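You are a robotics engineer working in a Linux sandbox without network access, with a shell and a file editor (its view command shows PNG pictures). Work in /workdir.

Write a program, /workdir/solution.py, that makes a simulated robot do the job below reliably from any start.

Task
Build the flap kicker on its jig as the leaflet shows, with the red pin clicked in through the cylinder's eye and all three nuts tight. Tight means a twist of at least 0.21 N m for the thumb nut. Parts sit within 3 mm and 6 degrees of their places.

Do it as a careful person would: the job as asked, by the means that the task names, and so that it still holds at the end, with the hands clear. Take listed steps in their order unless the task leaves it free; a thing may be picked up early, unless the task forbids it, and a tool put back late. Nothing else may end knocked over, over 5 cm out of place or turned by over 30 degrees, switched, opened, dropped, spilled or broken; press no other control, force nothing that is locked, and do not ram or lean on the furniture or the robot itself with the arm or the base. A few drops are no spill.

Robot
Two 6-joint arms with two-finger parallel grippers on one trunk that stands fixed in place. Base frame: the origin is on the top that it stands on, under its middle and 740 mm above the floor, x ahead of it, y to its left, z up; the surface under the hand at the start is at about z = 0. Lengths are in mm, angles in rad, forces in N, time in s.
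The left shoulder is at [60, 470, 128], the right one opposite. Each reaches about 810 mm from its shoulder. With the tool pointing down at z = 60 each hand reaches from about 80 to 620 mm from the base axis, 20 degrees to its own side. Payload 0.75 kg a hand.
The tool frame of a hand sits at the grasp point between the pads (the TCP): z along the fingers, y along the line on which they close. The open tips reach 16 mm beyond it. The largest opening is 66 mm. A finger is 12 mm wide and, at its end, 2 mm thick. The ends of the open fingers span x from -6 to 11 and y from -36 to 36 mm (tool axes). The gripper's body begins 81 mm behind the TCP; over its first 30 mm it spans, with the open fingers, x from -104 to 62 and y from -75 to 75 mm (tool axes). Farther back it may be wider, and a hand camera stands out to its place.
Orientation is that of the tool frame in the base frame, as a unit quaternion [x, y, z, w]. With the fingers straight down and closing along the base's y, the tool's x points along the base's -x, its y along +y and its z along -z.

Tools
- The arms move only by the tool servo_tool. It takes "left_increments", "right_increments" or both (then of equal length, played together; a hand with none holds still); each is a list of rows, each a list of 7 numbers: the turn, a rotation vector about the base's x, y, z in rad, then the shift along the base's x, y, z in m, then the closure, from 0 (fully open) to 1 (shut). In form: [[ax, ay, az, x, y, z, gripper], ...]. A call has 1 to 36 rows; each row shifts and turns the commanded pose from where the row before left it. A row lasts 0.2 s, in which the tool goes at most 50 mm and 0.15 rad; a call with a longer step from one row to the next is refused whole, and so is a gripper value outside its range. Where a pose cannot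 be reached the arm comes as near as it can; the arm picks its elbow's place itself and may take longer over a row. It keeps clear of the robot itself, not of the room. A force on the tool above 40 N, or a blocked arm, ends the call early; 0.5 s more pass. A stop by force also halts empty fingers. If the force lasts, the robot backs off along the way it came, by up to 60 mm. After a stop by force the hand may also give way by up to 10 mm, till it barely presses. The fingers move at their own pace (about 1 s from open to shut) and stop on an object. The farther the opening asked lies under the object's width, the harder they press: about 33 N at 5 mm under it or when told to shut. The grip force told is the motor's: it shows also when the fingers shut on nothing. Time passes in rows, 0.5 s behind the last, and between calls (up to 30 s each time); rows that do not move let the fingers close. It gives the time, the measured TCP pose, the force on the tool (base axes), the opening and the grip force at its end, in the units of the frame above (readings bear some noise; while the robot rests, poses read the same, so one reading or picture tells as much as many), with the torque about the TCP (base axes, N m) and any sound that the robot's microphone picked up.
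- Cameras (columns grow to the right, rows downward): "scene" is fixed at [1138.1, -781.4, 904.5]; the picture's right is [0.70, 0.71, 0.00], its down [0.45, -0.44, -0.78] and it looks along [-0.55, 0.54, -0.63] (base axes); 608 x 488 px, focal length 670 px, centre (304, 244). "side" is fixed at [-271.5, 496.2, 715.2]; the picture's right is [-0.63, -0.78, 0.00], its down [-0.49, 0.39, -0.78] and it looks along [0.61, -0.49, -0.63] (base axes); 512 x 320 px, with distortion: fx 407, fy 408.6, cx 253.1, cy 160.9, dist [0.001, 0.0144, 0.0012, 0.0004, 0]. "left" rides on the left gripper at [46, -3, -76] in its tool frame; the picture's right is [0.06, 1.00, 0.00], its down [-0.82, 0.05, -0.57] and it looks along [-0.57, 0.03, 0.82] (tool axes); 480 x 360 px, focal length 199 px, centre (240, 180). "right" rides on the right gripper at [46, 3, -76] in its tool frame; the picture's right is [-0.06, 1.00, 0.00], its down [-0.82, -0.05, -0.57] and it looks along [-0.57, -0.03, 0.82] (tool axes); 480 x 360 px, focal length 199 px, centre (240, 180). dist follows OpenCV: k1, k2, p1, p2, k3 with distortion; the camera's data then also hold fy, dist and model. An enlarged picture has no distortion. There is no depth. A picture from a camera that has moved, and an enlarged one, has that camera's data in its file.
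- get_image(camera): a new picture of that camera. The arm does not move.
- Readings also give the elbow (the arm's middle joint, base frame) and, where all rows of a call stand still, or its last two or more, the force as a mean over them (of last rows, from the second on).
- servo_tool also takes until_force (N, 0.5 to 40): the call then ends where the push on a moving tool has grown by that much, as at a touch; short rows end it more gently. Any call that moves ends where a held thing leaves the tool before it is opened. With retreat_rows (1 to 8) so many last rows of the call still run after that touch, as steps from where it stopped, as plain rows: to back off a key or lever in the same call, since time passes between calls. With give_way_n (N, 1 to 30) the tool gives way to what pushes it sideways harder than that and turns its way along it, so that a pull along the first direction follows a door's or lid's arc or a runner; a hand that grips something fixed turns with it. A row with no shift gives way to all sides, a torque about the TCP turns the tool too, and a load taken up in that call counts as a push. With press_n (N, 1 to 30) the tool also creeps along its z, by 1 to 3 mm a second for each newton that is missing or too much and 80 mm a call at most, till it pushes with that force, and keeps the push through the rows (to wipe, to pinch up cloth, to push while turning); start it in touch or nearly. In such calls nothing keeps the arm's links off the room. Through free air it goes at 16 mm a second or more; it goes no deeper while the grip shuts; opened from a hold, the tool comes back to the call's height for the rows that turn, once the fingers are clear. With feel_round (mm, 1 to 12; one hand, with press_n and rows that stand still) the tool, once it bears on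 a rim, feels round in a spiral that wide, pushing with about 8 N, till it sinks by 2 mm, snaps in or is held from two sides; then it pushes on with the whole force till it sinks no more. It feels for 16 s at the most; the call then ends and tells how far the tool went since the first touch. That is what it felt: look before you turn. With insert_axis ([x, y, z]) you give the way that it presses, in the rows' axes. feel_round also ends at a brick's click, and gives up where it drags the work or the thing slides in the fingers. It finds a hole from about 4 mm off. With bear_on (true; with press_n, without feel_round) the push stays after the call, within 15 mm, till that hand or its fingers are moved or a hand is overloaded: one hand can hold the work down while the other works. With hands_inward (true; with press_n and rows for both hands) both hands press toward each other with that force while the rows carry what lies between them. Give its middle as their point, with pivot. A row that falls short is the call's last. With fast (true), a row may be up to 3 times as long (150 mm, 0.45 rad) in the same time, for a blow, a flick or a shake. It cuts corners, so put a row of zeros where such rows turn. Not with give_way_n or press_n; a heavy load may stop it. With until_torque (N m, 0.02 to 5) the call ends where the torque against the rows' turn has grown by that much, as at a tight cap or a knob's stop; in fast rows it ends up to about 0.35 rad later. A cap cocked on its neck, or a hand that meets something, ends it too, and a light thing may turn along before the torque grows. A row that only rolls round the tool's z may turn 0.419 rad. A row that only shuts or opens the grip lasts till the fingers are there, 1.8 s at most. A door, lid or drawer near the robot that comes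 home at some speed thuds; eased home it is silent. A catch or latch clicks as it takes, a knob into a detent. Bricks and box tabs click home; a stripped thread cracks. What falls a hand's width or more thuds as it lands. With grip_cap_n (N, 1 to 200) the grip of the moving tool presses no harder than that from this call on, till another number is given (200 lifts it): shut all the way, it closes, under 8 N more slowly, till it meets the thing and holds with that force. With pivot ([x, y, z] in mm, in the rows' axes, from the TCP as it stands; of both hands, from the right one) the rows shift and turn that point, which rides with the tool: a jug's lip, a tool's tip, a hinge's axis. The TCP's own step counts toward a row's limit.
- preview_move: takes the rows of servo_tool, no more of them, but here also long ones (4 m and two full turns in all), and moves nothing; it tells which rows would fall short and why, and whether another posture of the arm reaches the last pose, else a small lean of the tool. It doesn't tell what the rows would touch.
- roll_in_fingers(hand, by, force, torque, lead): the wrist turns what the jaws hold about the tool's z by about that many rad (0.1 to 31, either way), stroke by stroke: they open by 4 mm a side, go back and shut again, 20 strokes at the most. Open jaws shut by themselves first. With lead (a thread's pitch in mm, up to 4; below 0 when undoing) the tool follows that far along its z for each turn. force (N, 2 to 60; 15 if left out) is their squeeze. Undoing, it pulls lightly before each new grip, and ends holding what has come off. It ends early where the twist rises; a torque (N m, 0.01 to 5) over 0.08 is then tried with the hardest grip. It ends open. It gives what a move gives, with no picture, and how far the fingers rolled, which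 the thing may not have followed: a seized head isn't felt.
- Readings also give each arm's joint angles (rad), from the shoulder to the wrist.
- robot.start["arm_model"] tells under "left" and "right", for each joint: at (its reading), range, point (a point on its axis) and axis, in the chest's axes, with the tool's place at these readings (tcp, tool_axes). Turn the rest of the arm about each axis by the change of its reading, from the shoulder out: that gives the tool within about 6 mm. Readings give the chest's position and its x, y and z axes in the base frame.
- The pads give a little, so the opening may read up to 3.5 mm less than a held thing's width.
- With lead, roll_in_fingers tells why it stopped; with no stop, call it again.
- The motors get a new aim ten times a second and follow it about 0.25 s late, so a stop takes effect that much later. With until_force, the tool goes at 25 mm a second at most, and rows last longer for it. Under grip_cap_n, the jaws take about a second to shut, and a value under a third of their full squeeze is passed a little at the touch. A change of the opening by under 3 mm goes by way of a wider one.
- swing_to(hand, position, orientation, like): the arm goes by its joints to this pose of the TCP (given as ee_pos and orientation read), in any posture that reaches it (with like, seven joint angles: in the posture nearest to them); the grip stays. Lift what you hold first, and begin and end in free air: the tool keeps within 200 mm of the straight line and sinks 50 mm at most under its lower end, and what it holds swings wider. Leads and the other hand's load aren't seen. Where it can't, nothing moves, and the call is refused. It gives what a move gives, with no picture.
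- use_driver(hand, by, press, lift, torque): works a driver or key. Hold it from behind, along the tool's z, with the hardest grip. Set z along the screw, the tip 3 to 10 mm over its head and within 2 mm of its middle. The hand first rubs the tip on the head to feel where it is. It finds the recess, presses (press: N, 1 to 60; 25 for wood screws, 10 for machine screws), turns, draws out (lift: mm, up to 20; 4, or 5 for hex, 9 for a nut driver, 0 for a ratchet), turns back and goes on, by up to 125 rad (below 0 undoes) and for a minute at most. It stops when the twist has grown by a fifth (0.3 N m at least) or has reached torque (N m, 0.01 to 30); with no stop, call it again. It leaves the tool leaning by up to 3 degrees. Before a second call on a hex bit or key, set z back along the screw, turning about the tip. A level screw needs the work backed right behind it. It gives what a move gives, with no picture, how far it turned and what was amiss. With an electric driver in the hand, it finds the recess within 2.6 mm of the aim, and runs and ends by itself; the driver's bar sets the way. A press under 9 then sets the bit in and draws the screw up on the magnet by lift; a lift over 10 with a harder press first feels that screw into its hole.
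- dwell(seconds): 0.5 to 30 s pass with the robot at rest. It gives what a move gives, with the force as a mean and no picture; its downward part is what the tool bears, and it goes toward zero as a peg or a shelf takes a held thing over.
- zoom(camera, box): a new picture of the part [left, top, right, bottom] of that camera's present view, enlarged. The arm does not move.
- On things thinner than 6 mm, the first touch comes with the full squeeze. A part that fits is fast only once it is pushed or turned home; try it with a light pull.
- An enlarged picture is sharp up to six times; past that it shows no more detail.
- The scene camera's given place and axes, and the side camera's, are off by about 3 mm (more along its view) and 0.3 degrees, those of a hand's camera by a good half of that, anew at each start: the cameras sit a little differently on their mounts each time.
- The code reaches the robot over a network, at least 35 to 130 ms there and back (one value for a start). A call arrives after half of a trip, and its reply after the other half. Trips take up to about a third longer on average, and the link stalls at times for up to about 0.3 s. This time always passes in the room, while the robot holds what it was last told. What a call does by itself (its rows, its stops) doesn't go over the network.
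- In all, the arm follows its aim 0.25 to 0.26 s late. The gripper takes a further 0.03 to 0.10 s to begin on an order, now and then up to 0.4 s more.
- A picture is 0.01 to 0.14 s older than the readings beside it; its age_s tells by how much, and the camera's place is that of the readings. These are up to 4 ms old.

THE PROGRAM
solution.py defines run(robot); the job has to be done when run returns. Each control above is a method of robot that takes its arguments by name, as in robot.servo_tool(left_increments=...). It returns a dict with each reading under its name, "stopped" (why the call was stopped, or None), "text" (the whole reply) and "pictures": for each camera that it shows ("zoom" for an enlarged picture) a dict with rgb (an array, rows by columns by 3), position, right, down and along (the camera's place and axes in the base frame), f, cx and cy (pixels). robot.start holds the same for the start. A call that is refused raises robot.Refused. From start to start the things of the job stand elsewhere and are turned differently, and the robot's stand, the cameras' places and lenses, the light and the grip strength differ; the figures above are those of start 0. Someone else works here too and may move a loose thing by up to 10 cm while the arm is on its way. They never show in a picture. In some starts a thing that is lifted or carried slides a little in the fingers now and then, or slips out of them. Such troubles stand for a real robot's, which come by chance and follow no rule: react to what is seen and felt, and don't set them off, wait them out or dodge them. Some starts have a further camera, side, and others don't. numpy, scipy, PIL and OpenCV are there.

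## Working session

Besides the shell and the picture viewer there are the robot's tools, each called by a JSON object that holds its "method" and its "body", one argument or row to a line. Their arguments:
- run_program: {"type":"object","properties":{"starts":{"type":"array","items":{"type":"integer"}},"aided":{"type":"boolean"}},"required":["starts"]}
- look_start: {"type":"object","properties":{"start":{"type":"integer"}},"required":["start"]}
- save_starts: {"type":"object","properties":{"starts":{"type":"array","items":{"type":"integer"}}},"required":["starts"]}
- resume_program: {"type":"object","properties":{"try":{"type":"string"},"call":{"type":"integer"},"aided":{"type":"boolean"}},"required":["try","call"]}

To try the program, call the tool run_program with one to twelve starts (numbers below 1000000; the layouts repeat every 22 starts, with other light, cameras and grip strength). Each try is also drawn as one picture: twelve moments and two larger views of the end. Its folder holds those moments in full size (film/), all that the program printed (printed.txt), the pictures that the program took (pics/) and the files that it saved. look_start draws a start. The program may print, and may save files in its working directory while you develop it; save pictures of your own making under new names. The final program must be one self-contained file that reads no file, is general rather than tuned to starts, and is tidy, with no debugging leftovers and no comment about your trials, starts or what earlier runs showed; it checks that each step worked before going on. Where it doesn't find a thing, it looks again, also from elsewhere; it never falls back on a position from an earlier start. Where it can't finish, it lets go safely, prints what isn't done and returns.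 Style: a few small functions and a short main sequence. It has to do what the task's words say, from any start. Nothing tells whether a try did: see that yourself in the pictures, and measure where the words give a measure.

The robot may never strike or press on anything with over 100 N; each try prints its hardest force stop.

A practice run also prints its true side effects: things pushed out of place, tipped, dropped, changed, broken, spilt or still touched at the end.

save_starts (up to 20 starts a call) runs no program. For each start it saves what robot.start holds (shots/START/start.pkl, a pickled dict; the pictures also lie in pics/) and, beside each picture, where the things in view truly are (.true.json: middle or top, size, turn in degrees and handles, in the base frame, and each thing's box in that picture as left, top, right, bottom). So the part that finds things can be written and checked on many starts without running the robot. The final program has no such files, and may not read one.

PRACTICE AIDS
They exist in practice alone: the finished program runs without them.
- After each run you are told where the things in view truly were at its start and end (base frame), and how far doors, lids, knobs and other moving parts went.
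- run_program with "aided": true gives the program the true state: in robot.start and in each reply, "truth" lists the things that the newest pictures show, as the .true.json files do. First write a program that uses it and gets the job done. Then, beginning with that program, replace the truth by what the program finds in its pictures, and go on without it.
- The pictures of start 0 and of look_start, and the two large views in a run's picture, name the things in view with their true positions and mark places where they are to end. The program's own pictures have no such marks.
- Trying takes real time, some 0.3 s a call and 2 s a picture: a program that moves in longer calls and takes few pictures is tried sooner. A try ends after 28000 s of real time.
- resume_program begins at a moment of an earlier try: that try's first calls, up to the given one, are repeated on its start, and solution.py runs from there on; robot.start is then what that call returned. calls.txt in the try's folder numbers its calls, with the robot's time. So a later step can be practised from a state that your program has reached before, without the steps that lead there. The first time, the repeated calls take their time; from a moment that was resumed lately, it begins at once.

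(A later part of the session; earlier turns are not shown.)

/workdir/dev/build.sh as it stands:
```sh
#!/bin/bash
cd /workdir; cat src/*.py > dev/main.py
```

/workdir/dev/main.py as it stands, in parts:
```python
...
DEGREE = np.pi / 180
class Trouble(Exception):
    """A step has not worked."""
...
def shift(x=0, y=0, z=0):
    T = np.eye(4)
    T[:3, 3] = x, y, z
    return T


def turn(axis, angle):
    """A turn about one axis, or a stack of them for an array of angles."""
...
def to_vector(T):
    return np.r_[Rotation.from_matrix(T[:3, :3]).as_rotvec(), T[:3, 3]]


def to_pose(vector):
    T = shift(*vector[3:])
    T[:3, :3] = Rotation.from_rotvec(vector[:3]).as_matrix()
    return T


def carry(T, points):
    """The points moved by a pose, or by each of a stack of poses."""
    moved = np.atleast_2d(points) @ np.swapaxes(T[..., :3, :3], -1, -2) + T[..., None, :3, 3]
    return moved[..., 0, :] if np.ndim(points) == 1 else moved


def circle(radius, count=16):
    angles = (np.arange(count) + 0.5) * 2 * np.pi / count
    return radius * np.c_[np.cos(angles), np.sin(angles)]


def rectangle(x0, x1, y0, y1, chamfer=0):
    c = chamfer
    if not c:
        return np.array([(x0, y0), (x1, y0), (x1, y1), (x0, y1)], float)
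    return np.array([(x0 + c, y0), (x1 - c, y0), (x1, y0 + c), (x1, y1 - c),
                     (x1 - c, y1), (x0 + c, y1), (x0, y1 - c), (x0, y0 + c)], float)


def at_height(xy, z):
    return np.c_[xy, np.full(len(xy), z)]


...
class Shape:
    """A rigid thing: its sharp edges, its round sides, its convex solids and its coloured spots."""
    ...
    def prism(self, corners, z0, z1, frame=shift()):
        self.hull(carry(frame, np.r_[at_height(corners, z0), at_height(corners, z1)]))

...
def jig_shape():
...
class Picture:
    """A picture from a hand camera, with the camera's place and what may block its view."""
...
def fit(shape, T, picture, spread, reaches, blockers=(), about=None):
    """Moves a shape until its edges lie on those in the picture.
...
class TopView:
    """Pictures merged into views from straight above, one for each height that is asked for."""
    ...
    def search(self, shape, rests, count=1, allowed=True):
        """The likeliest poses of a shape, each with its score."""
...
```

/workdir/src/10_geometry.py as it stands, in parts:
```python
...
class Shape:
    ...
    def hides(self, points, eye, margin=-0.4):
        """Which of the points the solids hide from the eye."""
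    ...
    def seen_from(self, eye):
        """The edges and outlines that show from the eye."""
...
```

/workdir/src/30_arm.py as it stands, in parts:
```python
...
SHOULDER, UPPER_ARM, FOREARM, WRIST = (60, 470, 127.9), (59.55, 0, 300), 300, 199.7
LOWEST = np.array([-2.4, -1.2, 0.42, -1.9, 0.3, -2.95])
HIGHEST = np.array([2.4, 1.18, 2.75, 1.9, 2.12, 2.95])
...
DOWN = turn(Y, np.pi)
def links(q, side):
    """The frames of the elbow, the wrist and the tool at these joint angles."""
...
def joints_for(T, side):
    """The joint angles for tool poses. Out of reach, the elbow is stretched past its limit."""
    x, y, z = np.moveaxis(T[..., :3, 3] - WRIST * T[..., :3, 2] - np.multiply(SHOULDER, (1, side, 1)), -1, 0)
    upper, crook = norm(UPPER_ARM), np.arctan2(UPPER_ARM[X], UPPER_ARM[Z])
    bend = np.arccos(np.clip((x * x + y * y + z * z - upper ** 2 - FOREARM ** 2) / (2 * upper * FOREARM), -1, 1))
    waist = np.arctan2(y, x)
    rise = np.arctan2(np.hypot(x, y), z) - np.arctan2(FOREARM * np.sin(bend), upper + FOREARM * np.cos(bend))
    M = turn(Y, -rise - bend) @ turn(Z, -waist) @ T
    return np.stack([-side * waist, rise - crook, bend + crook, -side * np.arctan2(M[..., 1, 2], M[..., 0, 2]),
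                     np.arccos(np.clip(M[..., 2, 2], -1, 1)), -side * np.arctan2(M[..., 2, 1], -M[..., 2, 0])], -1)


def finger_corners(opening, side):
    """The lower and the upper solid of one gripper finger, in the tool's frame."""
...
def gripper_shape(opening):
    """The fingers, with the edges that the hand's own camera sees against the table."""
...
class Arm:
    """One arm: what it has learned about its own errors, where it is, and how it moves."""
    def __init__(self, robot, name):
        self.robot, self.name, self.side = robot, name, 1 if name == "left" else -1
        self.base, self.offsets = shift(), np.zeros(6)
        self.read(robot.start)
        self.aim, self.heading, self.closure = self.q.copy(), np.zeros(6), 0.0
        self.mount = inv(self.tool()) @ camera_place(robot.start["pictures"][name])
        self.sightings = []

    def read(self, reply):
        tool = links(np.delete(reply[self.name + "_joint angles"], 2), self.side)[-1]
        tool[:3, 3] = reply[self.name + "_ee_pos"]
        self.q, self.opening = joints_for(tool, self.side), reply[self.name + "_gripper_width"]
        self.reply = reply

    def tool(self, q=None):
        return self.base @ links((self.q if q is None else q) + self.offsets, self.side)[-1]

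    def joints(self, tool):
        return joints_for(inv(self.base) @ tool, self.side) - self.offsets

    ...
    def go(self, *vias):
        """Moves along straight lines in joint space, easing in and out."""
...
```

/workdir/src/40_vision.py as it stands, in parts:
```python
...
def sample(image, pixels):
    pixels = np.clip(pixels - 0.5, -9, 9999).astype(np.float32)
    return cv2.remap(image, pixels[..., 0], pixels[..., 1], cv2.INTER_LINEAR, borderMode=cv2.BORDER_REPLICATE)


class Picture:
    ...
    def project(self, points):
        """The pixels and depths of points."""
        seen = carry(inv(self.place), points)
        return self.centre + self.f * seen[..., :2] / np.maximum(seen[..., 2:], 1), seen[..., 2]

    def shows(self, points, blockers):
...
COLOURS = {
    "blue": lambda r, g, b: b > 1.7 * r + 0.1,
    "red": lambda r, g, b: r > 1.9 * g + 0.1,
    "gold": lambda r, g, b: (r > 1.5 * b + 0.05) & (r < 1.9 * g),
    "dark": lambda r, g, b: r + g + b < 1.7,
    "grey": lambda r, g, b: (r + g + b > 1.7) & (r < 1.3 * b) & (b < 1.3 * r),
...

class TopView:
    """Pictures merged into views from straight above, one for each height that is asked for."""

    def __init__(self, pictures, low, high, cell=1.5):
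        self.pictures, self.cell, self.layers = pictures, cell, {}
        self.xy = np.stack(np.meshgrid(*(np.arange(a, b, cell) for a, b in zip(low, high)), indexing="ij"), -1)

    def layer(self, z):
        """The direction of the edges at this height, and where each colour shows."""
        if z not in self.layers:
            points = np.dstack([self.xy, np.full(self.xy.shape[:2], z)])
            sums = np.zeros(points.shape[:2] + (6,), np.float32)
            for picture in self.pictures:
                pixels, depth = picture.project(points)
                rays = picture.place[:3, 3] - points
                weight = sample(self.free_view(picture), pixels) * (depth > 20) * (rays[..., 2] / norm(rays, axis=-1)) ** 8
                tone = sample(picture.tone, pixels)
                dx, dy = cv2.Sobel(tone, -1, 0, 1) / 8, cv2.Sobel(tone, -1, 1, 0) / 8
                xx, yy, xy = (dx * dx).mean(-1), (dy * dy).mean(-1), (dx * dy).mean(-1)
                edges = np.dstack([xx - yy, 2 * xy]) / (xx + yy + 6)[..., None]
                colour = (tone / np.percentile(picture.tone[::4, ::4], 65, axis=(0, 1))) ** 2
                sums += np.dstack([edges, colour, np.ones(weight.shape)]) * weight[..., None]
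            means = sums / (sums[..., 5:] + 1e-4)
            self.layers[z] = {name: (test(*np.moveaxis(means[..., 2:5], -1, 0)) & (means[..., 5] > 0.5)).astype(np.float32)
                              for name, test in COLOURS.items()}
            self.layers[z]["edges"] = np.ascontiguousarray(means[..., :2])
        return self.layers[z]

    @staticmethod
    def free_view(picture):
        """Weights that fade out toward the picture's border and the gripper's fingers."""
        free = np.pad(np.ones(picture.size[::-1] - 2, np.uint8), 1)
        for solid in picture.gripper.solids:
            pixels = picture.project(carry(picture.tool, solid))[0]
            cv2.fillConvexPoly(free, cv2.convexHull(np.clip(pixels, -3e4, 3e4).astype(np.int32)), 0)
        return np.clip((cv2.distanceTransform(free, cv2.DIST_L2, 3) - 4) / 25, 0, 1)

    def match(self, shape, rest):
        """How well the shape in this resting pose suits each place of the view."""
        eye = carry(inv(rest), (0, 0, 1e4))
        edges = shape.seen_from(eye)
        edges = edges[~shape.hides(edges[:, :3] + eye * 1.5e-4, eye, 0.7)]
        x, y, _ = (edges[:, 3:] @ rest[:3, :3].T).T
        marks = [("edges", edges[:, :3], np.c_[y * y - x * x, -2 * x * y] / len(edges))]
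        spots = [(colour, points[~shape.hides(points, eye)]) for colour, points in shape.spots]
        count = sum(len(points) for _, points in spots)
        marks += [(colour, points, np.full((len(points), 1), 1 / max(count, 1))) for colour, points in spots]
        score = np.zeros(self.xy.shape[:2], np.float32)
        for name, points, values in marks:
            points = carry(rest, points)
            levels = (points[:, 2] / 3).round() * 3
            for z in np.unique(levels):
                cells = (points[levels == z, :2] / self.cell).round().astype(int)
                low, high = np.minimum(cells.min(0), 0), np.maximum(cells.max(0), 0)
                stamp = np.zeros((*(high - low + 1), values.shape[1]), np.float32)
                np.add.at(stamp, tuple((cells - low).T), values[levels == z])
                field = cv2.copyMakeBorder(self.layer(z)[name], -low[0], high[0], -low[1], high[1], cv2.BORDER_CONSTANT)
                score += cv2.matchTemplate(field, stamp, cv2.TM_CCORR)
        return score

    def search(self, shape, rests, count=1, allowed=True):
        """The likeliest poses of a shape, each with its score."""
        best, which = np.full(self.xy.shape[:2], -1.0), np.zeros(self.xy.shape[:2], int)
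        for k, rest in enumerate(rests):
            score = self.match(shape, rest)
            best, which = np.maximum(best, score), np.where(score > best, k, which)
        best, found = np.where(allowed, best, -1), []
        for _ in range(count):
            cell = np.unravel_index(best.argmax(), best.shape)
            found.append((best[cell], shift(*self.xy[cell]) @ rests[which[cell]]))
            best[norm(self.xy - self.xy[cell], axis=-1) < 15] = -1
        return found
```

View /tmp/a.png

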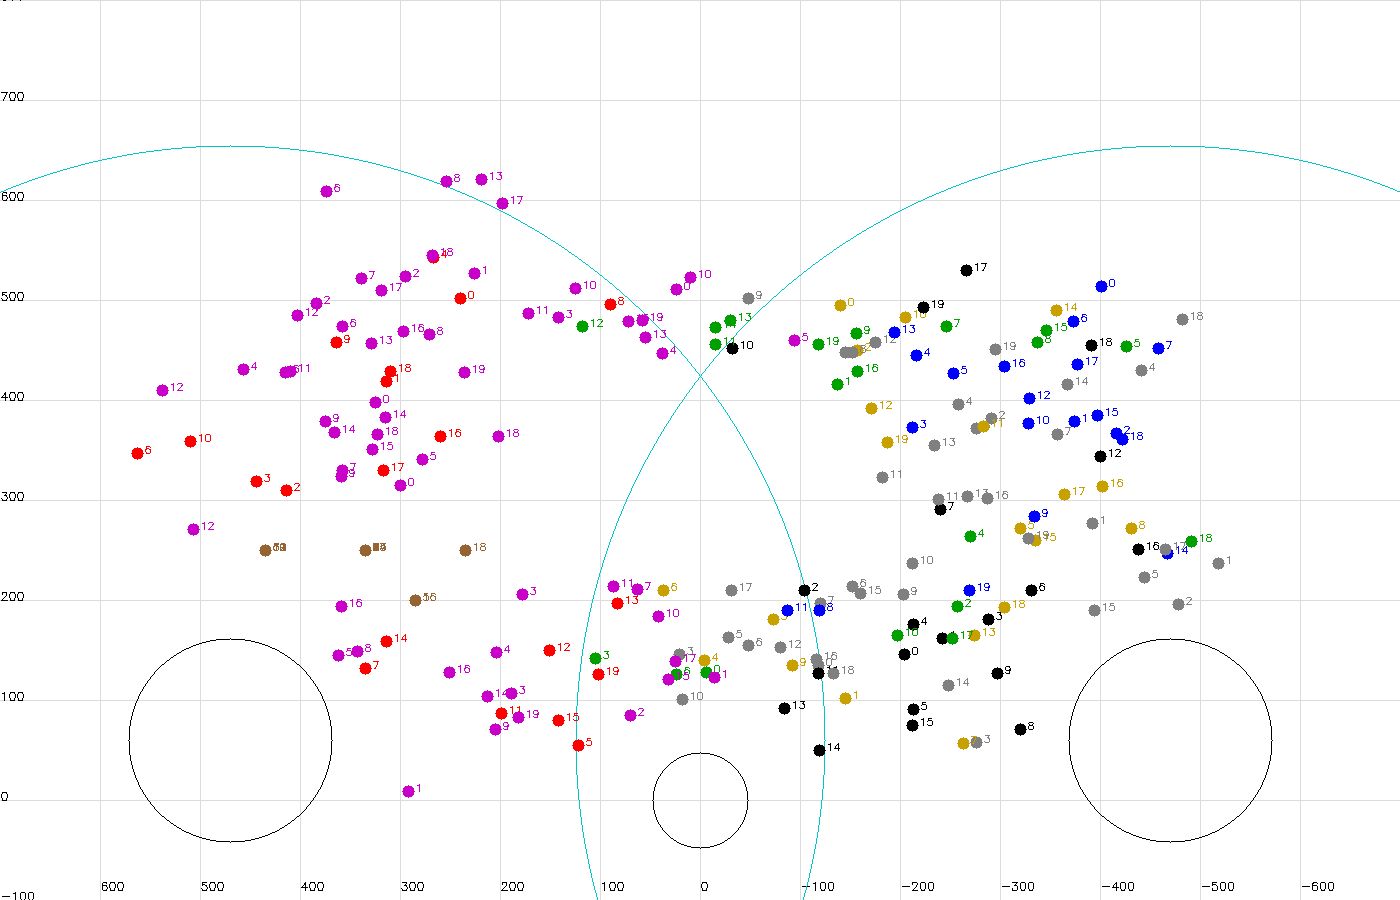

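```bash
cd /workdir; python3 - <<'E'
s=open('src/30_arm.py').read()
s=s.replace("""    bend = np.arccos(np.clip((x * x + y * y + z * z - upper ** 2 - FOREARM ** 2) / (2 * upper * FOREARM), -1, 1))""","""    bend = np.arccos(np.clip((x * x + y * y + z * z - upper ** 2 - FOREARM ** 2) / (2 * upper * FOREARM), -1, 0.98))""")
s=s.replace("self.base, self.offsets = shift(), np.zeros(6)","self.base, self.offsets = shift(-250), np.zeros(6)")
open('src/30_arm.py','w').write(s)
E
cat > src/50_plan.py <<'E'
# ---------------------------------------------------------------- keeping clear

def skin(solid, pitch):
    """Points on the surface of a solid that is given as two rings of corners, one above the other."""
    low, high = np.split(np.array(solid, float), 2)
    rings = np.linspace(low, high, int(norm(high - low, axis=1).max() / pitch) + 2)
    return np.vstack([np.linspace(a, b, int(norm(b - a) / pitch) + 2)[1:]
                      for ring in rings for a, b in zip(ring, np.roll(ring, -1, 0))])


def box_skin(x0, x1, y, z0, z1, pitch=16):
    corners = rectangle(x0, x1, -y, y)
    return skin(np.r_[at_height(corners, z0), at_height(corners, z1)], pitch)


HAND_BODY = np.vstack([box_skin(-28, 28, 82, -105, -68), box_skin(28, 68, 28, -100, -66),
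                       box_skin(-118, -28, 33, -140, -88), box_skin(-42, 42, 52, -230, -120, 40)])
ELBOW_TO_WRIST = box_skin(-40, 40, 40, 0, FOREARM, 70)


def hand_points(opening):
    points = [HAND_BODY]
    for side in (1, -1):
        lower, upper = finger_corners(opening, side)
        points += [skin(lower, 6), skin(upper[:8], 12)]
    return np.vstack(points)


class Room:
    """Height maps of what stands on the table, grown by margins, and what it costs to be within each."""
    MARGINS, COSTS, CELL, HALF = (1, 4, 8, 14, 24), (1000, 4, 1.5, 0.6, 0.2), 2, 1000

    def __init__(self, placed):
        count = 2 * self.HALF // self.CELL
        height = np.full((count, count), -99, np.float32)
        for shape, T in placed:
            for solid, planes in zip(shape.solids, shape.planes):
                corners, planes = carry(T, solid), planes @ inv(T)
                (i0, j0), (i1, j1) = self.cells(corners.min(0)), self.cells(corners.max(0)) + 1
                xy = np.moveaxis(np.mgrid[i0:i1, j0:j1], 0, -1) * self.CELL - self.HALF
                up = planes[:, Z] + 1e-7
                z = -(xy @ planes[:, :2].T + planes[:, 3]) / up
                top, bottom = z[..., up > 0].min(-1), z[..., up < 0].max(-1)
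                height[i0:i1, j0:j1] = np.maximum(height[i0:i1, j0:j1], np.where(top > bottom, top, -99))
        self.maps = np.array([cv2.dilate(height, cv2.getStructuringElement(cv2.MORPH_ELLIPSE, (m | 1, m | 1))) + m
                              for m in self.MARGINS]).reshape(len(self.MARGINS), -1)

    def cells(self, points):
        return ((np.clip(points[..., :2], -self.HALF, self.HALF - 4) + self.HALF) / self.CELL + 0.5).astype(int)

    def crowding(self, points):
        """What it costs to have these points where they are; there is one cost for each set of points."""
        cells, z = self.cells(points) @ (2 * self.HALF // self.CELL, 1), points[..., Z]
        near = (z < self.maps[:, cells]).any(-1)
        return np.tensordot(self.COSTS, near, 1) + 1000 * (z < 1).any(-1)


def strain(arm, tools):
    """How awkward the arm's postures are for these tool poses; 1000 or more where it cannot reach."""
    q = arm.joints(tools)
    slack = np.minimum(q - LOWEST, HIGHEST - q)
    return (np.exp(-np.maximum(slack, 0) / 0.15).sum(-1) + 0.12 * q[..., 5] ** 2 + 0.5 * q[..., 3] ** 2
            + 1000 * (slack < 0).any(-1))


def rate(arm, tools, room, points):
    """The cost of each tool pose: its posture, and how close these points of the hand come to anything."""
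    cost = strain(arm, tools)
    for part in np.array_split(np.flatnonzero(cost < 1000), len(tools) // 300 + 1):
        elbows = arm.base @ links(arm.joints(tools[part]), arm.side)[0]
        cost[part] += room.crowding(carry(tools[part], points)) + room.crowding(carry(elbows, ELBOW_TO_WRIST))
    return cost


def travel(arm, tool, room, load=np.zeros((0, 3))):
    """Takes the hand, and the points of its load, to a pose on the lowest route that is clear."""
    goal, points = arm.joints(tool), np.vstack([hand_points(arm.opening), load])
    routes = []
    for top in max(arm.tool()[Z, 3], tool[Z, 3]) + np.array([-999, 0, 40, 90, 150, 240]):
        knots = [arm.q, *(arm.joints(shift(z=max(0, top - T[Z, 3])) @ T) for T in (arm.tool(), tool)), goal]
        knots[1:3] = np.clip(knots[1:3], LOWEST - 0.03, HIGHEST)
        path = np.vstack([np.linspace(a, b, int(abs(b - a).max() / 0.03) + 1) for a, b in zip(knots, knots[1:])])
        elbows, _, tools = (arm.base @ T for T in links(path + arm.offsets, arm.side))
        cost = room.crowding(carry(tools, points)) + room.crowding(carry(elbows, ELBOW_TO_WRIST))
        routes.append((cost.sum() + 0.02 * len(path), len(routes), knots[1:]))
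    arm.go(*min(routes)[2])


def attitudes(headings, pitches, rolls=(0,)):
    """Tool attitudes: the fingers point down, tipped ahead by pitch and sideways by roll (degrees)."""
    h, p, r = np.transpose(list(itertools.product(headings, pitches, rolls))) * DEGREE
    return turn(Z, h) @ turn(Y, -p) @ turn(X, r) @ DOWN


SIGHT_LINE = np.array([-0.15, 0, 0.99])  # in the tool's frame: the middle of the camera's free view


def viewpoint(arm, target, distance, room, extra=lambda tools: 0):
    """A good tool pose for looking at a point, from straight above if it can be had."""
    tools = attitudes(range(0, 360, 15), range(-30, 50, 10), range(-40, 41, 10))
    sight = tools[:, :3, :3] @ SIGHT_LINE
    tools[:, :3, 3] = target - distance * sight - tools[:, :3, :3] @ arm.mount[:3, 3]
    cost = strain(arm, tools) + 12 * (1 + sight[:, Z]) + extra(tools)
    few = np.argsort(cost)[:200]
    cost = cost[few] + 3 * (rate(arm, tools[few], room, hand_points(arm.opening)) - strain(arm, tools[few]))
    if cost.min() >= 1000:
        raise Trouble(f"the {arm.name} hand cannot look at {np.round(target)}")
    return tools[few[cost.argmin()]]


E
cat > src/60_calib.py <<'E'
# ---------------------------------------------------------------- calibration

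JIG = jig_shape()
JIG_MIDDLE = np.array([55, 0, 30])
TILT, SLIDE = 0.003, 1.0  # how far a calibrated camera may be off


def find_mount(arm):
    """Finds where the camera sits on the hand from where it sees the open fingers."""
    picture = Picture(arm, arm.robot.start["pictures"][arm.name])
    fingers = gripper_shape(arm.opening)
    fingers.planes = []
    T, found, _ = fit(fingers, arm.tool(), picture, [TILT] * 3 + [3] * 3, (6, 4, 2, 1, 0.5, 0.5), about=picture.place)
    if found > 0.6:
        arm.mount = inv(T) @ picture.place
    arm.first_mount = arm.mount


def sight_jig(picture, span, turns):
    """Where the jig shows that the camera really stood, and how sure that is; None if it is not seen."""
    view = TopView([picture], (-span, -span), (span, span), 1.5) if False else \
        TopView([picture], (-span - 30, -span - 175), (span + 180, span + 175), 2 + span // 150)
    score, T = view.search(JIG, turn(Z, np.array(turns) * DEGREE), allowed=norm(view.xy, axis=-1) < span)[0]
    rough = T
    T, found, information = fit(JIG, T, picture, [0.05] * 3 + [15] * 3, (5, 4, 3, 2, 1.5, 1, 0.7, 0.7),
                                [(picture.gripper, picture.tool)], picture.place)
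    if found < 0.45:
        return None
    doubt = inv(information + 1e-6 * np.eye(6)) + np.diag(np.square([0.0017] * 3 + [0.4] * 3))
    return picture.q, inv(T) @ picture.place, np.linalg.cholesky(inv(doubt)).T


def adjust(arm, sightings):
    """Fits the arm's base, its joints' offsets and its camera's mount to sightings of the jig."""
    spread = np.array([0.002, 0.002, 1, 500, 500, 1] + [1e-4, 0.007, 0.007, 0.05, 0.05, 0.05] + [TILT] * 3 + [0.7] * 3)

    def misses(x):
        arm.base, arm.offsets, arm.mount = to_pose(x[:6]), x[6:12], arm.first_mount @ to_pose(x[12:])
        return np.concatenate([x / spread] + [weight @ to_vector(inv(arm.tool(q) @ arm.mount) @ place)
                                              for q, place, weight in sightings])

    guess = np.r_[to_vector(arm.base), arm.offsets, to_vector(inv(arm.first_mount) @ arm.mount)]
    result = least_squares(misses, guess, x_scale=np.minimum(spread, [0.02] * 3 + [9] * 3 + [1] * 12), loss="soft_l1", f_scale=2, max_nfev=25)
    return norm(misses(result.x)[18:].reshape(-1, 6), axis=1)


def calibrate(arm, room):
    """Looks at the jig from several postures to learn where it stands and how the arm errs."""
    for aside in (0, 150, -150):
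        travel(arm, viewpoint(arm, JIG_MIDDLE + (0, aside, 0), 450, room), room)
        first = sight_jig(snap(arm, JIG_MIDDLE + [(0, aside, 0)], 300), 250, range(-40, 41, 4))
        if first:
            break
    else:
        raise Trouble("the jig is not to be seen")
    adjust(arm, [first])
    pictures = []
    for _ in range(9):
        def sameness(tools):
            seen = np.array([first[0]] + [picture.q for picture in pictures])
            return -5 * norm((arm.joints(tools)[:, None] - seen) * (3, 1.5, 1, 1, 0.5, 0.2), axis=-1).min(1)

        travel(arm, viewpoint(arm, JIG_MIDDLE, 330, room, sameness), room)
        pictures.append(snap(arm, JIG.corners(), 10))
        sightings = [s for s in (sight_jig(picture, 40, range(-6, 7, 2)) for picture in pictures) if s]
        misses = adjust(arm, sightings or [first])
        if np.sum(misses < 5) >= 4:
            return
    raise Trouble(f"the {arm.name} arm's views of the jig do not agree")


E
python3 - <<'E'
s=open('/workdir/src/60_calib.py').read()
s=s.replace("""TopView([picture], (-span, -span), (span, span), 1.5) if False else \\
        TopView(""","TopView(").replace("    rough = T\n","")
open('/workdir/src/60_calib.py','w').write(s)
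E
cat > src/70_world.py <<'E'
# ---------------------------------------------------------------- the table

PARKED = np.array([0.1, -0.55, 2.0, 0, 1.6, 0])
TILES = [(80, 170), (300, 130), (520, 130), (520, 420), (300, 440)]


def robot_shape():
    """The mast and the feet of the arms, in the robot's frame."""
    shape = Shape()
    shape.prism(circle(52), 0, 80)
    shape.prism(circle(28), 0, 900)
    for side in (1, -1):
        foot = shift(SHOULDER[X], side * SHOULDER[Y])
        shape.prism(circle(108), 0, 25, foot)
        shape.prism(circle(70), 0, 150, foot)
        shape.prism(rectangle(-210, -60, -55, 55), 0, 70, foot)
    return shape


def unseen_shape():
    """Room left for what has not been seen yet: low parts anywhere, the leaflet behind the jig."""
    shape = Shape()
    shape.prism(rectangle(-400, 700, -900, 900), 0, 90)
    shape.prism(rectangle(260, 700, -900, 900), 0, 270)
    return shape


def park(arm, room):
    travel(arm, arm.tool(PARKED), room)


def survey(arm, room, offset=(0, 0)):
    """Pictures of the arm's half of the table."""
    pictures = []
    for x, y in np.add(TILES, offset):
        middle = carry(arm.base, (x, y * arm.side, 0))
        askew = lambda tools: 4 * abs(tools[:, Y, X])
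        travel(arm, viewpoint(arm, middle, 450, room, askew), room)
        pictures.append(snap(arm, middle + at_height(rectangle(-140, 140, -185, 185), 0)))
    return pictures


E
dev/build.sh
cat > dev/harness.py <<'E'
import sys,time,pickle,copy,traceback
sys.path.insert(0,'/workdir/dev')
import numpy as np
np.set_printoptions(precision=2,suppress=True,linewidth=200)
class Rec:
    """logs every call (without pixels)"""
    def __init__(s,robot): s._r=robot; s.start=robot.start; s.Refused=robot.Refused; s.log=[]; s.n=0
    def __getstate__(s): return {'start':s.start}
    def __getattr__(s,name):
        if name.startswith('_'): raise AttributeError(name)
        f=getattr(s._r,name)
        def call(**kw):
            t=time.time(); r=f(**kw); s.n+=1
            s.log.append((name,kw,{k:v for k,v in r.items() if k!='pictures'},time.time()-t)); return r
        return call
    def save(s):
        pickle.dump(s.log,open('calls.pkl','wb'))
        for n in {l[0] for l in s.log}: print('calls',n,sum(l[0]==n for l in s.log),round(sum(l[3] for l in s.log if l[0]==n)),'s')
E
cat > solution.py <<'E'
import sys; sys.path.insert(0,'/workdir/dev')
from harness import *
import main
from main import *
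def run(robot):
    robot=Rec(robot); t0=time.time()
    pics=[]; snap0=main.snap
    def snap(*a,**k):
        p=snap0(*a,**k); pics.append(p); return p
    main.snap=snap
    adj=main.adjust
    def adjust(arm,s):
        m=adj(arm,s); print(arm.name,m,to_vector(arm.base)*[57,57,57,1,1,1],arm.offsets*57.3,to_vector(inv(arm.first_mount)@arm.mount)*[57,57,57,1,1,1]); return m
    main.adjust=adjust
    try:
        arms=[Arm(robot,'right'),Arm(robot,'left')]
        room=Room([(unseen_shape(),shift()),(robot_shape(),arms[0].base)])
        for a in arms: find_mount(a)
        park(arms[1],room); sv=[]
        for a in arms:
            a.base=arms[0].base
            calibrate(a,room); sv+=survey(a,room); park(a,room)
    except Exception: traceback.print_exc(file=sys.stdout)
    for p in pics: p.tone=None; p.rgb=p.rgb.astype(np.float16)
    pickle.dump((arms,pics,sv),open('survey.pkl','wb')); robot.save(); print('real',time.time()-t0,'cpu',time.process_time())
E
cat > /tmp/a.py <<'E'
import sys; sys.path.insert(0,'/workdir/dev')
from harness import *
from main import *
class Rb: pass
rb=Rb(); rb.start=pickle.load(open(f'/workdir/shots/0/start.pkl','rb'))
a=Arm(rb,'right'); find_mount(a)
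t=time.time(); room=Room([(unseen_shape(),shift()),(robot_shape(),a.base)]); print(time.time()-t,len(hand_points(66)))
print(a.tool(PARKED),a.q)
a.go=lambda *v: print('go',np.array(v))
for x,y in TILES:
    t=time.time(); T=viewpoint(a,carry(a.base,(x,-y,0)),450,room,lambda tools: 4 * abs(tools[:, Y, X])); print(T[:3,3],T[:3,2],a.joints(T),time.time()-t); travel(a,T,room); print(time.time()-t)
p=Picture(a,rb.start['pictures']['right']); t=time.time(); s=sight_jig(p,250,range(-40,41,4)); print(time.time()-t, s and s[1]); print(adjust(a,[s]),a.base,a.offsets*57,time.time()-t)
E
OMP_NUM_THREADS=1 python3 /tmp/a.py
```

```text
0.6896207332611084 706
[[  -0.99   -0.1     0.09   18.99]
 [  -0.1     1.      0.01 -449.03]
 [  -0.09    0.     -1.    252.07]
 [   0.      0.      0.      1.  ]] [0.89 0.2  1.26 0.   1.7  0.89]
[  33.11 -233.36  402.36] [ 0.17  0.17 -0.97] [ 0.82 -0.11  1.11 -0.01  1.9  -2.34] 0.02820420265197754
go [[ 0.89  0.2   1.26  0.    1.7   0.89]
 [ 0.82 -0.11  1.11 -0.01  1.9  -2.34]
 [ 0.82 -0.11  1.11 -0.01  1.9  -2.34]]
0.11895036697387695
[-219.89 -193.93  360.87] [ 0.    0.17 -0.98] [ 1.69 -0.29  1.43 -0.02  1.83  1.69] 0.027040719985961914
go [[ 0.89  0.2   1.26  0.    1.7   0.89]
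 [ 1.69 -0.29  1.43 -0.02  1.83  1.69]
 [ 1.69 -0.29  1.43 -0.02  1.83  1.69]]
0.07141590118408203
[   0.11 -193.93  360.87] [ 0.    0.17 -0.98] [ 0.9  -0.08  1.22  0.11  1.86  0.94] 0.02689337730407715
go [[ 0.89  0.2   1.26  0.    1.7   0.89]
 [ 0.9  -0.08  1.22  0.11  1.86  0.94]
 [ 0.9  -0.08  1.22  0.11  1.86  0.94]]
0.06229066848754883
[   0.11 -420.29  366.49] [ 0.  0. -1.] [ 0.26 -0.42  1.51 -0.    2.06  0.26] 0.02586197853088379
go [[ 0.89  0.2   1.26  0.    1.7   0.89]
 [ 0.26 -0.42  1.51 -0.    2.06  0.26]
 [ 0.26 -0.42  1.51 -0.    2.06  0.26]]
0.06975698471069336
[ 103.3  -376.07  447.47] [ 0.49 -0.17 -0.85] [ 0.58 -0.21  1.12 -0.45  1.85 -2.72] 0.028212785720825195
go [[ 0.89  0.2   1.26  0.    1.7   0.89]
 [ 0.58 -0.21  1.12 -0.45  1.85 -2.72]
 [ 0.58 -0.21  1.12 -0.45  1.85 -2.72]]
0.11953091621398926
5.0586371421813965 NoneTraceback (most recent call last):
  File "/tmp/a.py", line 12, in <module>
    p=Picture(a,rb.start['pictures']['right']); t=time.time(); s=sight_jig(p,250,range(-40,41,4)); print(time.time()-t, s and s[1]); print(adjust(a,[s]),a.base,a.offsets*57,time.time()-t)
                                                                                                                                           ~~~~~~^^^^^^^
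  File "/workdir/dev/main.py", line 753, in adjust
    result = least_squares(misses, guess, x_scale=np.minimum(spread, [0.02] * 3 + [9] * 3 + [1] * 12), loss="soft_l1", f_scale=2, max_nfev=25)
    return func(*args, **kwargs)
    vector_fun = VectorFunction(
        fun_wrapped,
    ...<6 lines>...
        workers=workers
    )
    self._update_fun()
    ~~~~~~~~~~~~~~~~^^
    self.f = self.fun_wrapped(xp_copy(self.x))
             ~~~~~~~~~~~~~~~~^^^^^^^^^^^^^^^^^
    return np.atleast_1d(self.fun(x))
                         ~~~~~~~~^^^
    return self.f(x, *self.args, **self.kwargs)
           ~~~~~~^^^^^^^^^^^^^^^^^^^^^^^^^^^^^^
  File "/workdir/dev/main.py", line 750, in misses
    for q, place, weight in sightings])
        ^^^^^^^^^^^^^^^^
TypeError: cannot unpack non-iterable NoneType object
```

```bash
cd /workdir; sed -i 's|self.mount = inv(self.tool()) @ camera_place|self.mount = inv(self.tool()) @ self.base @ camera_place|' src/30_arm.py; dev/build.sh; OMP_NUM_THREADS=1 python3 -m cProfile -s tottime /tmp/a.py | grep -v '^go\|^ \[' | head -50
```

```text
0.7653687000274658 706
[[  -0.99   -0.1     0.09   18.99]
[-125.26 -238.33  360.66] [-0.17  0.17 -0.97] [ 1.11 -0.37  1.51  0.25  1.91  1.21] 0.04590654373168945
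0.11936116218566895
[  31.43 -198.33  362.95] [ 0.    0.17 -0.98] [ 0.82 -0.02  1.14  0.13  1.89  0.87] 0.04480862617492676
0.10735297203063965
[ 162.81 -189.92  348.8 ] [ 0.34  0.17 -0.93] [ 0.71  0.14  1.03 -0.09  1.59 -2.48] 0.04448080062866211
0.17305278778076172
[ 187.58 -424.27  360.46] [ 0.17  0.   -0.98] [ 0.13  0.06  1.05 -0.02  1.86  0.12] 0.04575324058532715
0.1186516284942627
[  31.43 -444.27  369.3 ] [ 0.  0. -1.] [ 0.12 -0.34  1.43 -0.    2.05  0.12] 0.04467892646789551
0.12236881256103516
5.418896198272705 [[  0.03   0.83   0.56  12.39]
[0.11] [[   1.     -0.02   -0.   -260.3 ]
         850398 function calls (833883 primitive calls) in 8.312 seconds

   Ordered by: internal time

   ncalls  tottime  percall  cumtime  percall filename:lineno(function)
      147    4.699    0.032    4.699    0.032 {matchTemplate}
        1    0.553    0.553    0.755    0.755 main.py:635(__init__)
     6252    0.279    0.000    0.279    0.000 {method 'reduce' of 'numpy.ufunc' objects}
       70    0.182    0.003    0.335    0.005 main.py:653(crowding)
       87    0.150    0.002    0.257    0.003 main.py:115(hides)
      777    0.106    0.000    0.119    0.000 main.py:50(carry)
    88/85    0.101    0.001    0.107    0.001 {built-in method _imp.create_dynamic}
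      488    0.085    0.000    0.085    0.000 {built-in method marshal.loads}
        5    0.079    0.016    0.079    0.016 {dilate}
       10    0.060    0.006    0.061    0.006 numeric.py:1779(indices)
      147    0.053    0.000    0.218    0.001 main.py:536(layer)
     3150    0.052    0.000    0.106    0.000 main.py:31(turn)
      407    0.044    0.000    0.044    0.000 _methods.py:98(_clip)
       21    0.040    0.002    5.329    0.254 main.py:566(match)
     1464    0.039    0.000    0.066    0.000 function_base.py:26(linspace)
      466    0.036    0.000    0.157    0.000 main.py:294(links)
    88/56    0.029    0.000    0.453    0.008 {built-in method _imp.exec_dynamic}
     1001    0.029    0.000    0.038    0.000 _index_tricks_impl.py:344(__getitem__)
      968    0.028    0.000    0.028    0.000 {method 'read' of '_io.BufferedReader' objects}
     5981    0.028    0.000    0.039    0.000 _twodim_base_impl.py:176(eye)
       41    0.027    0.001    0.027    0.001 {built-in method builtins.compile}
      292    0.023    0.000    0.085    0.000 main.py:40(to_vector)
       52    0.023    0.000    0.023    0.000 {remap}
      147    0.022    0.000    0.022    0.000 {copyMakeBorder}
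      970    0.022    0.000    0.022    0.000 {built-in method _io.open_code}
      488    0.021    0.000    0.107    0.000 <frozen importlib._bootstrap_external>:779(_compile_bytecode)
      657    0.020    0.000    0.038    0.000 _linalg.py:557(inv)
    52897    0.020    0.000    0.023    0.000 {built-in method builtins.isinstance}
     2772    0.020    0.000    0.020    0.000 {built-in method posix.stat}
     1761    0.020    0.000    0.025    0.000 numeric.py:1420(normalize_axis_tuple)
76450/75140    0.019    0.000    0.020    0.000 {built-in method builtins.len}
```

```bash
cd /workdir; python3 - <<'E'
s=open('src/40_vision.py').read()
i=s.index('class TopView:')
s=s[:i]+'''class TopView:
    """Pictures merged into views from straight above, one for each height that is asked for."""
    DIRECTIONS = 12

    def __init__(self, pictures, low, high, cell=1.5):
        self.cell, self.layers = cell, {}
        self.pictures = [(picture, free_view(picture)) for picture in pictures]
        self.xy = np.stack(np.meshgrid(*(np.arange(a, b, cell) for a, b in zip(low, high)), indexing="ij"), -1)

    def layer(self, z):
        """For this height: in percent, where edges of each direction run and where each colour shows."""
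        if z not in self.layers:
            sums = np.zeros(self.xy.shape[:2] + (6,), np.float32)
            for picture, free in self.pictures:
                self.merge(picture, free, z, sums)
            cos, sin, *colour, seen = np.moveaxis(sums / (sums[..., 5:] + 1e-4), -1, 0)
            layer = {name: test(*colour) & (seen > 0.5) for name, test in COLOURS.items()}
            for k, angle in enumerate(np.arange(self.DIRECTIONS) * 2 * np.pi / self.DIRECTIONS):
                layer[k] = cos * np.cos(angle) + sin * np.sin(angle)
            self.layers[z] = {name: (100 * field).astype(np.int8) for name, field in layer.items()}
        return self.layers[z]

    def merge(self, picture, free, z, sums):
        coarse = self.xy[::8, ::8]
        cells = 8 * np.argwhere(sample(free, picture.project(np.insert(coarse, 2, z, -1))[0]) > 0)
        if not len(cells):
            return
        window = tuple(slice(max(0, a - 8), b + 8) for a, b in zip(cells.min(0), cells.max(0)))
        points = np.insert(self.xy[window], 2, z, -1)
        pixels, depth = picture.project(points)
        rays = picture.place[:3, 3] - points
        weight = sample(free, pixels) * (depth > 20) * (rays[..., Z] / norm(rays, axis=-1)) ** 6
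        tone = sample(picture.tone, pixels)
        dx, dy = cv2.Sobel(tone, -1, 0, 1) / 8, cv2.Sobel(tone, -1, 1, 0) / 8
        xx, yy, xy = ((a * b) @ np.full(3, 1 / 3, np.float32) for a, b in ((dx, dx), (dy, dy), (dx, dy)))
        edges = np.dstack([yy - xx, -2 * xy]) / (xx + yy + 6)[..., None]
        colour = (tone / np.percentile(picture.tone[::4, ::4], 65, axis=(0, 1))) ** 2
        sums[window] += np.dstack([edges, colour, np.ones(weight.shape)]) * weight[..., None]

    def agreement(self, names, points):
        """For each place of the view, the mean of these layers at these points around it."""
        total = np.zeros(self.xy.shape[:2], np.int16)
        h, w = total.shape
        for name, (i, j), z in zip(names, (points[:, :2] / self.cell).round().astype(int), points[:, Z]):
            total[max(0, -i):h - max(0, i), max(0, -j):w - max(0, j)] += \\
                self.layer(3 * round(z / 3))[name][max(0, i):h - max(0, -i), max(0, j):w - max(0, -j)]
        return total / np.float32(100 * max(1, len(points)))

    def search(self, shape, rest, yaws, count=1, allowed=True):
        """The likeliest poses, with scores, of a shape that rests so and is turned by one of the yaws."""
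        eye = carry(inv(rest), (0, 0, 1e4))
        edges = shape.seen_from(eye)
        edges = edges[~shape.hides(edges[:, :3] + eye * 1.5e-4, eye, 0.7)]
        edges = edges[::len(edges) // 200 + 1]
        colours = [colour for colour, points in shape.spots for _ in points[~shape.hides(points, eye)]]
        spots = np.vstack([points[~shape.hides(points, eye)] for _, points in shape.spots])
        poses = turn(Z, np.array(yaws) * DEGREE) @ rest
        best, which = np.full(self.xy.shape[:2], -1.0), np.zeros(self.xy.shape[:2], int)
        for k, T in enumerate(poses):
            x, y, _ = (edges[:, 3:] @ T[:3, :3].T).T
            directions = (np.arctan2(y, x) / np.pi * self.DIRECTIONS).round().astype(int) % self.DIRECTIONS
            score = self.agreement(directions, carry(T, edges[:, :3])) + 0.5 * self.agreement(colours, carry(T, spots))
            which[score > best] = k
            best = np.maximum(best, score)
        best, found = np.where(allowed, best, -1), []
        for _ in range(count):
            cell = np.unravel_index(best.argmax(), best.shape)
            found.append((best[cell], shift(*self.xy[cell]) @ poses[which[cell]]))
            best[norm(self.xy - self.xy[cell], axis=-1) < 15] = -1
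        return found


'''
s=s.replace('class TopView:','''def free_view(picture):
    """Weights for the pixels that fade out toward the picture's border and the gripper's fingers."""
    free = np.pad(np.ones(picture.size[::-1] - 2, np.uint8), 1)
    for solid in picture.gripper.solids:
        pixels = picture.project(carry(picture.tool, solid))[0]
        cv2.fillConvexPoly(free, cv2.convexHull(np.clip(pixels, -3e4, 3e4).astype(np.int32)), 0)
    return np.clip((cv2.distanceTransform(free, cv2.DIST_L2, 3) - 4) / 25, 0, 1)


class TopView:''')
open('src/40_vision.py','w').write(s)
s=open('src/60_calib.py').read()
s=s.replace("view.search(JIG, turn(Z, np.array(turns) * DEGREE), allowed","view.search(JIG, shift(), turns, allowed")
open('src/60_calib.py','w').write(s)
E
dev/build.sh; OMP_NUM_THREADS=1 python3 /tmp/a.py | tail -10
```

```text
 [ 0.12 -0.34  1.43 -0.    2.05  0.12]]
0.10723257064819336
0.4594690799713135 [[  0.03   0.83   0.56  12.26]
 [  1.    -0.04   0.02 -92.96]
 [  0.04   0.55  -0.83 322.71]
 [  0.     0.     0.     1.  ]]
[0.1] [[   1.     -0.02   -0.   -260.47]
 [   0.02    1.      0.     38.64]
 [   0.     -0.      1.      0.17]
 [   0.      0.      0.      1.  ]] [ 0.   -0.24 -0.18  2.55 -1.98 -0.06] 0.6275911331176758
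```

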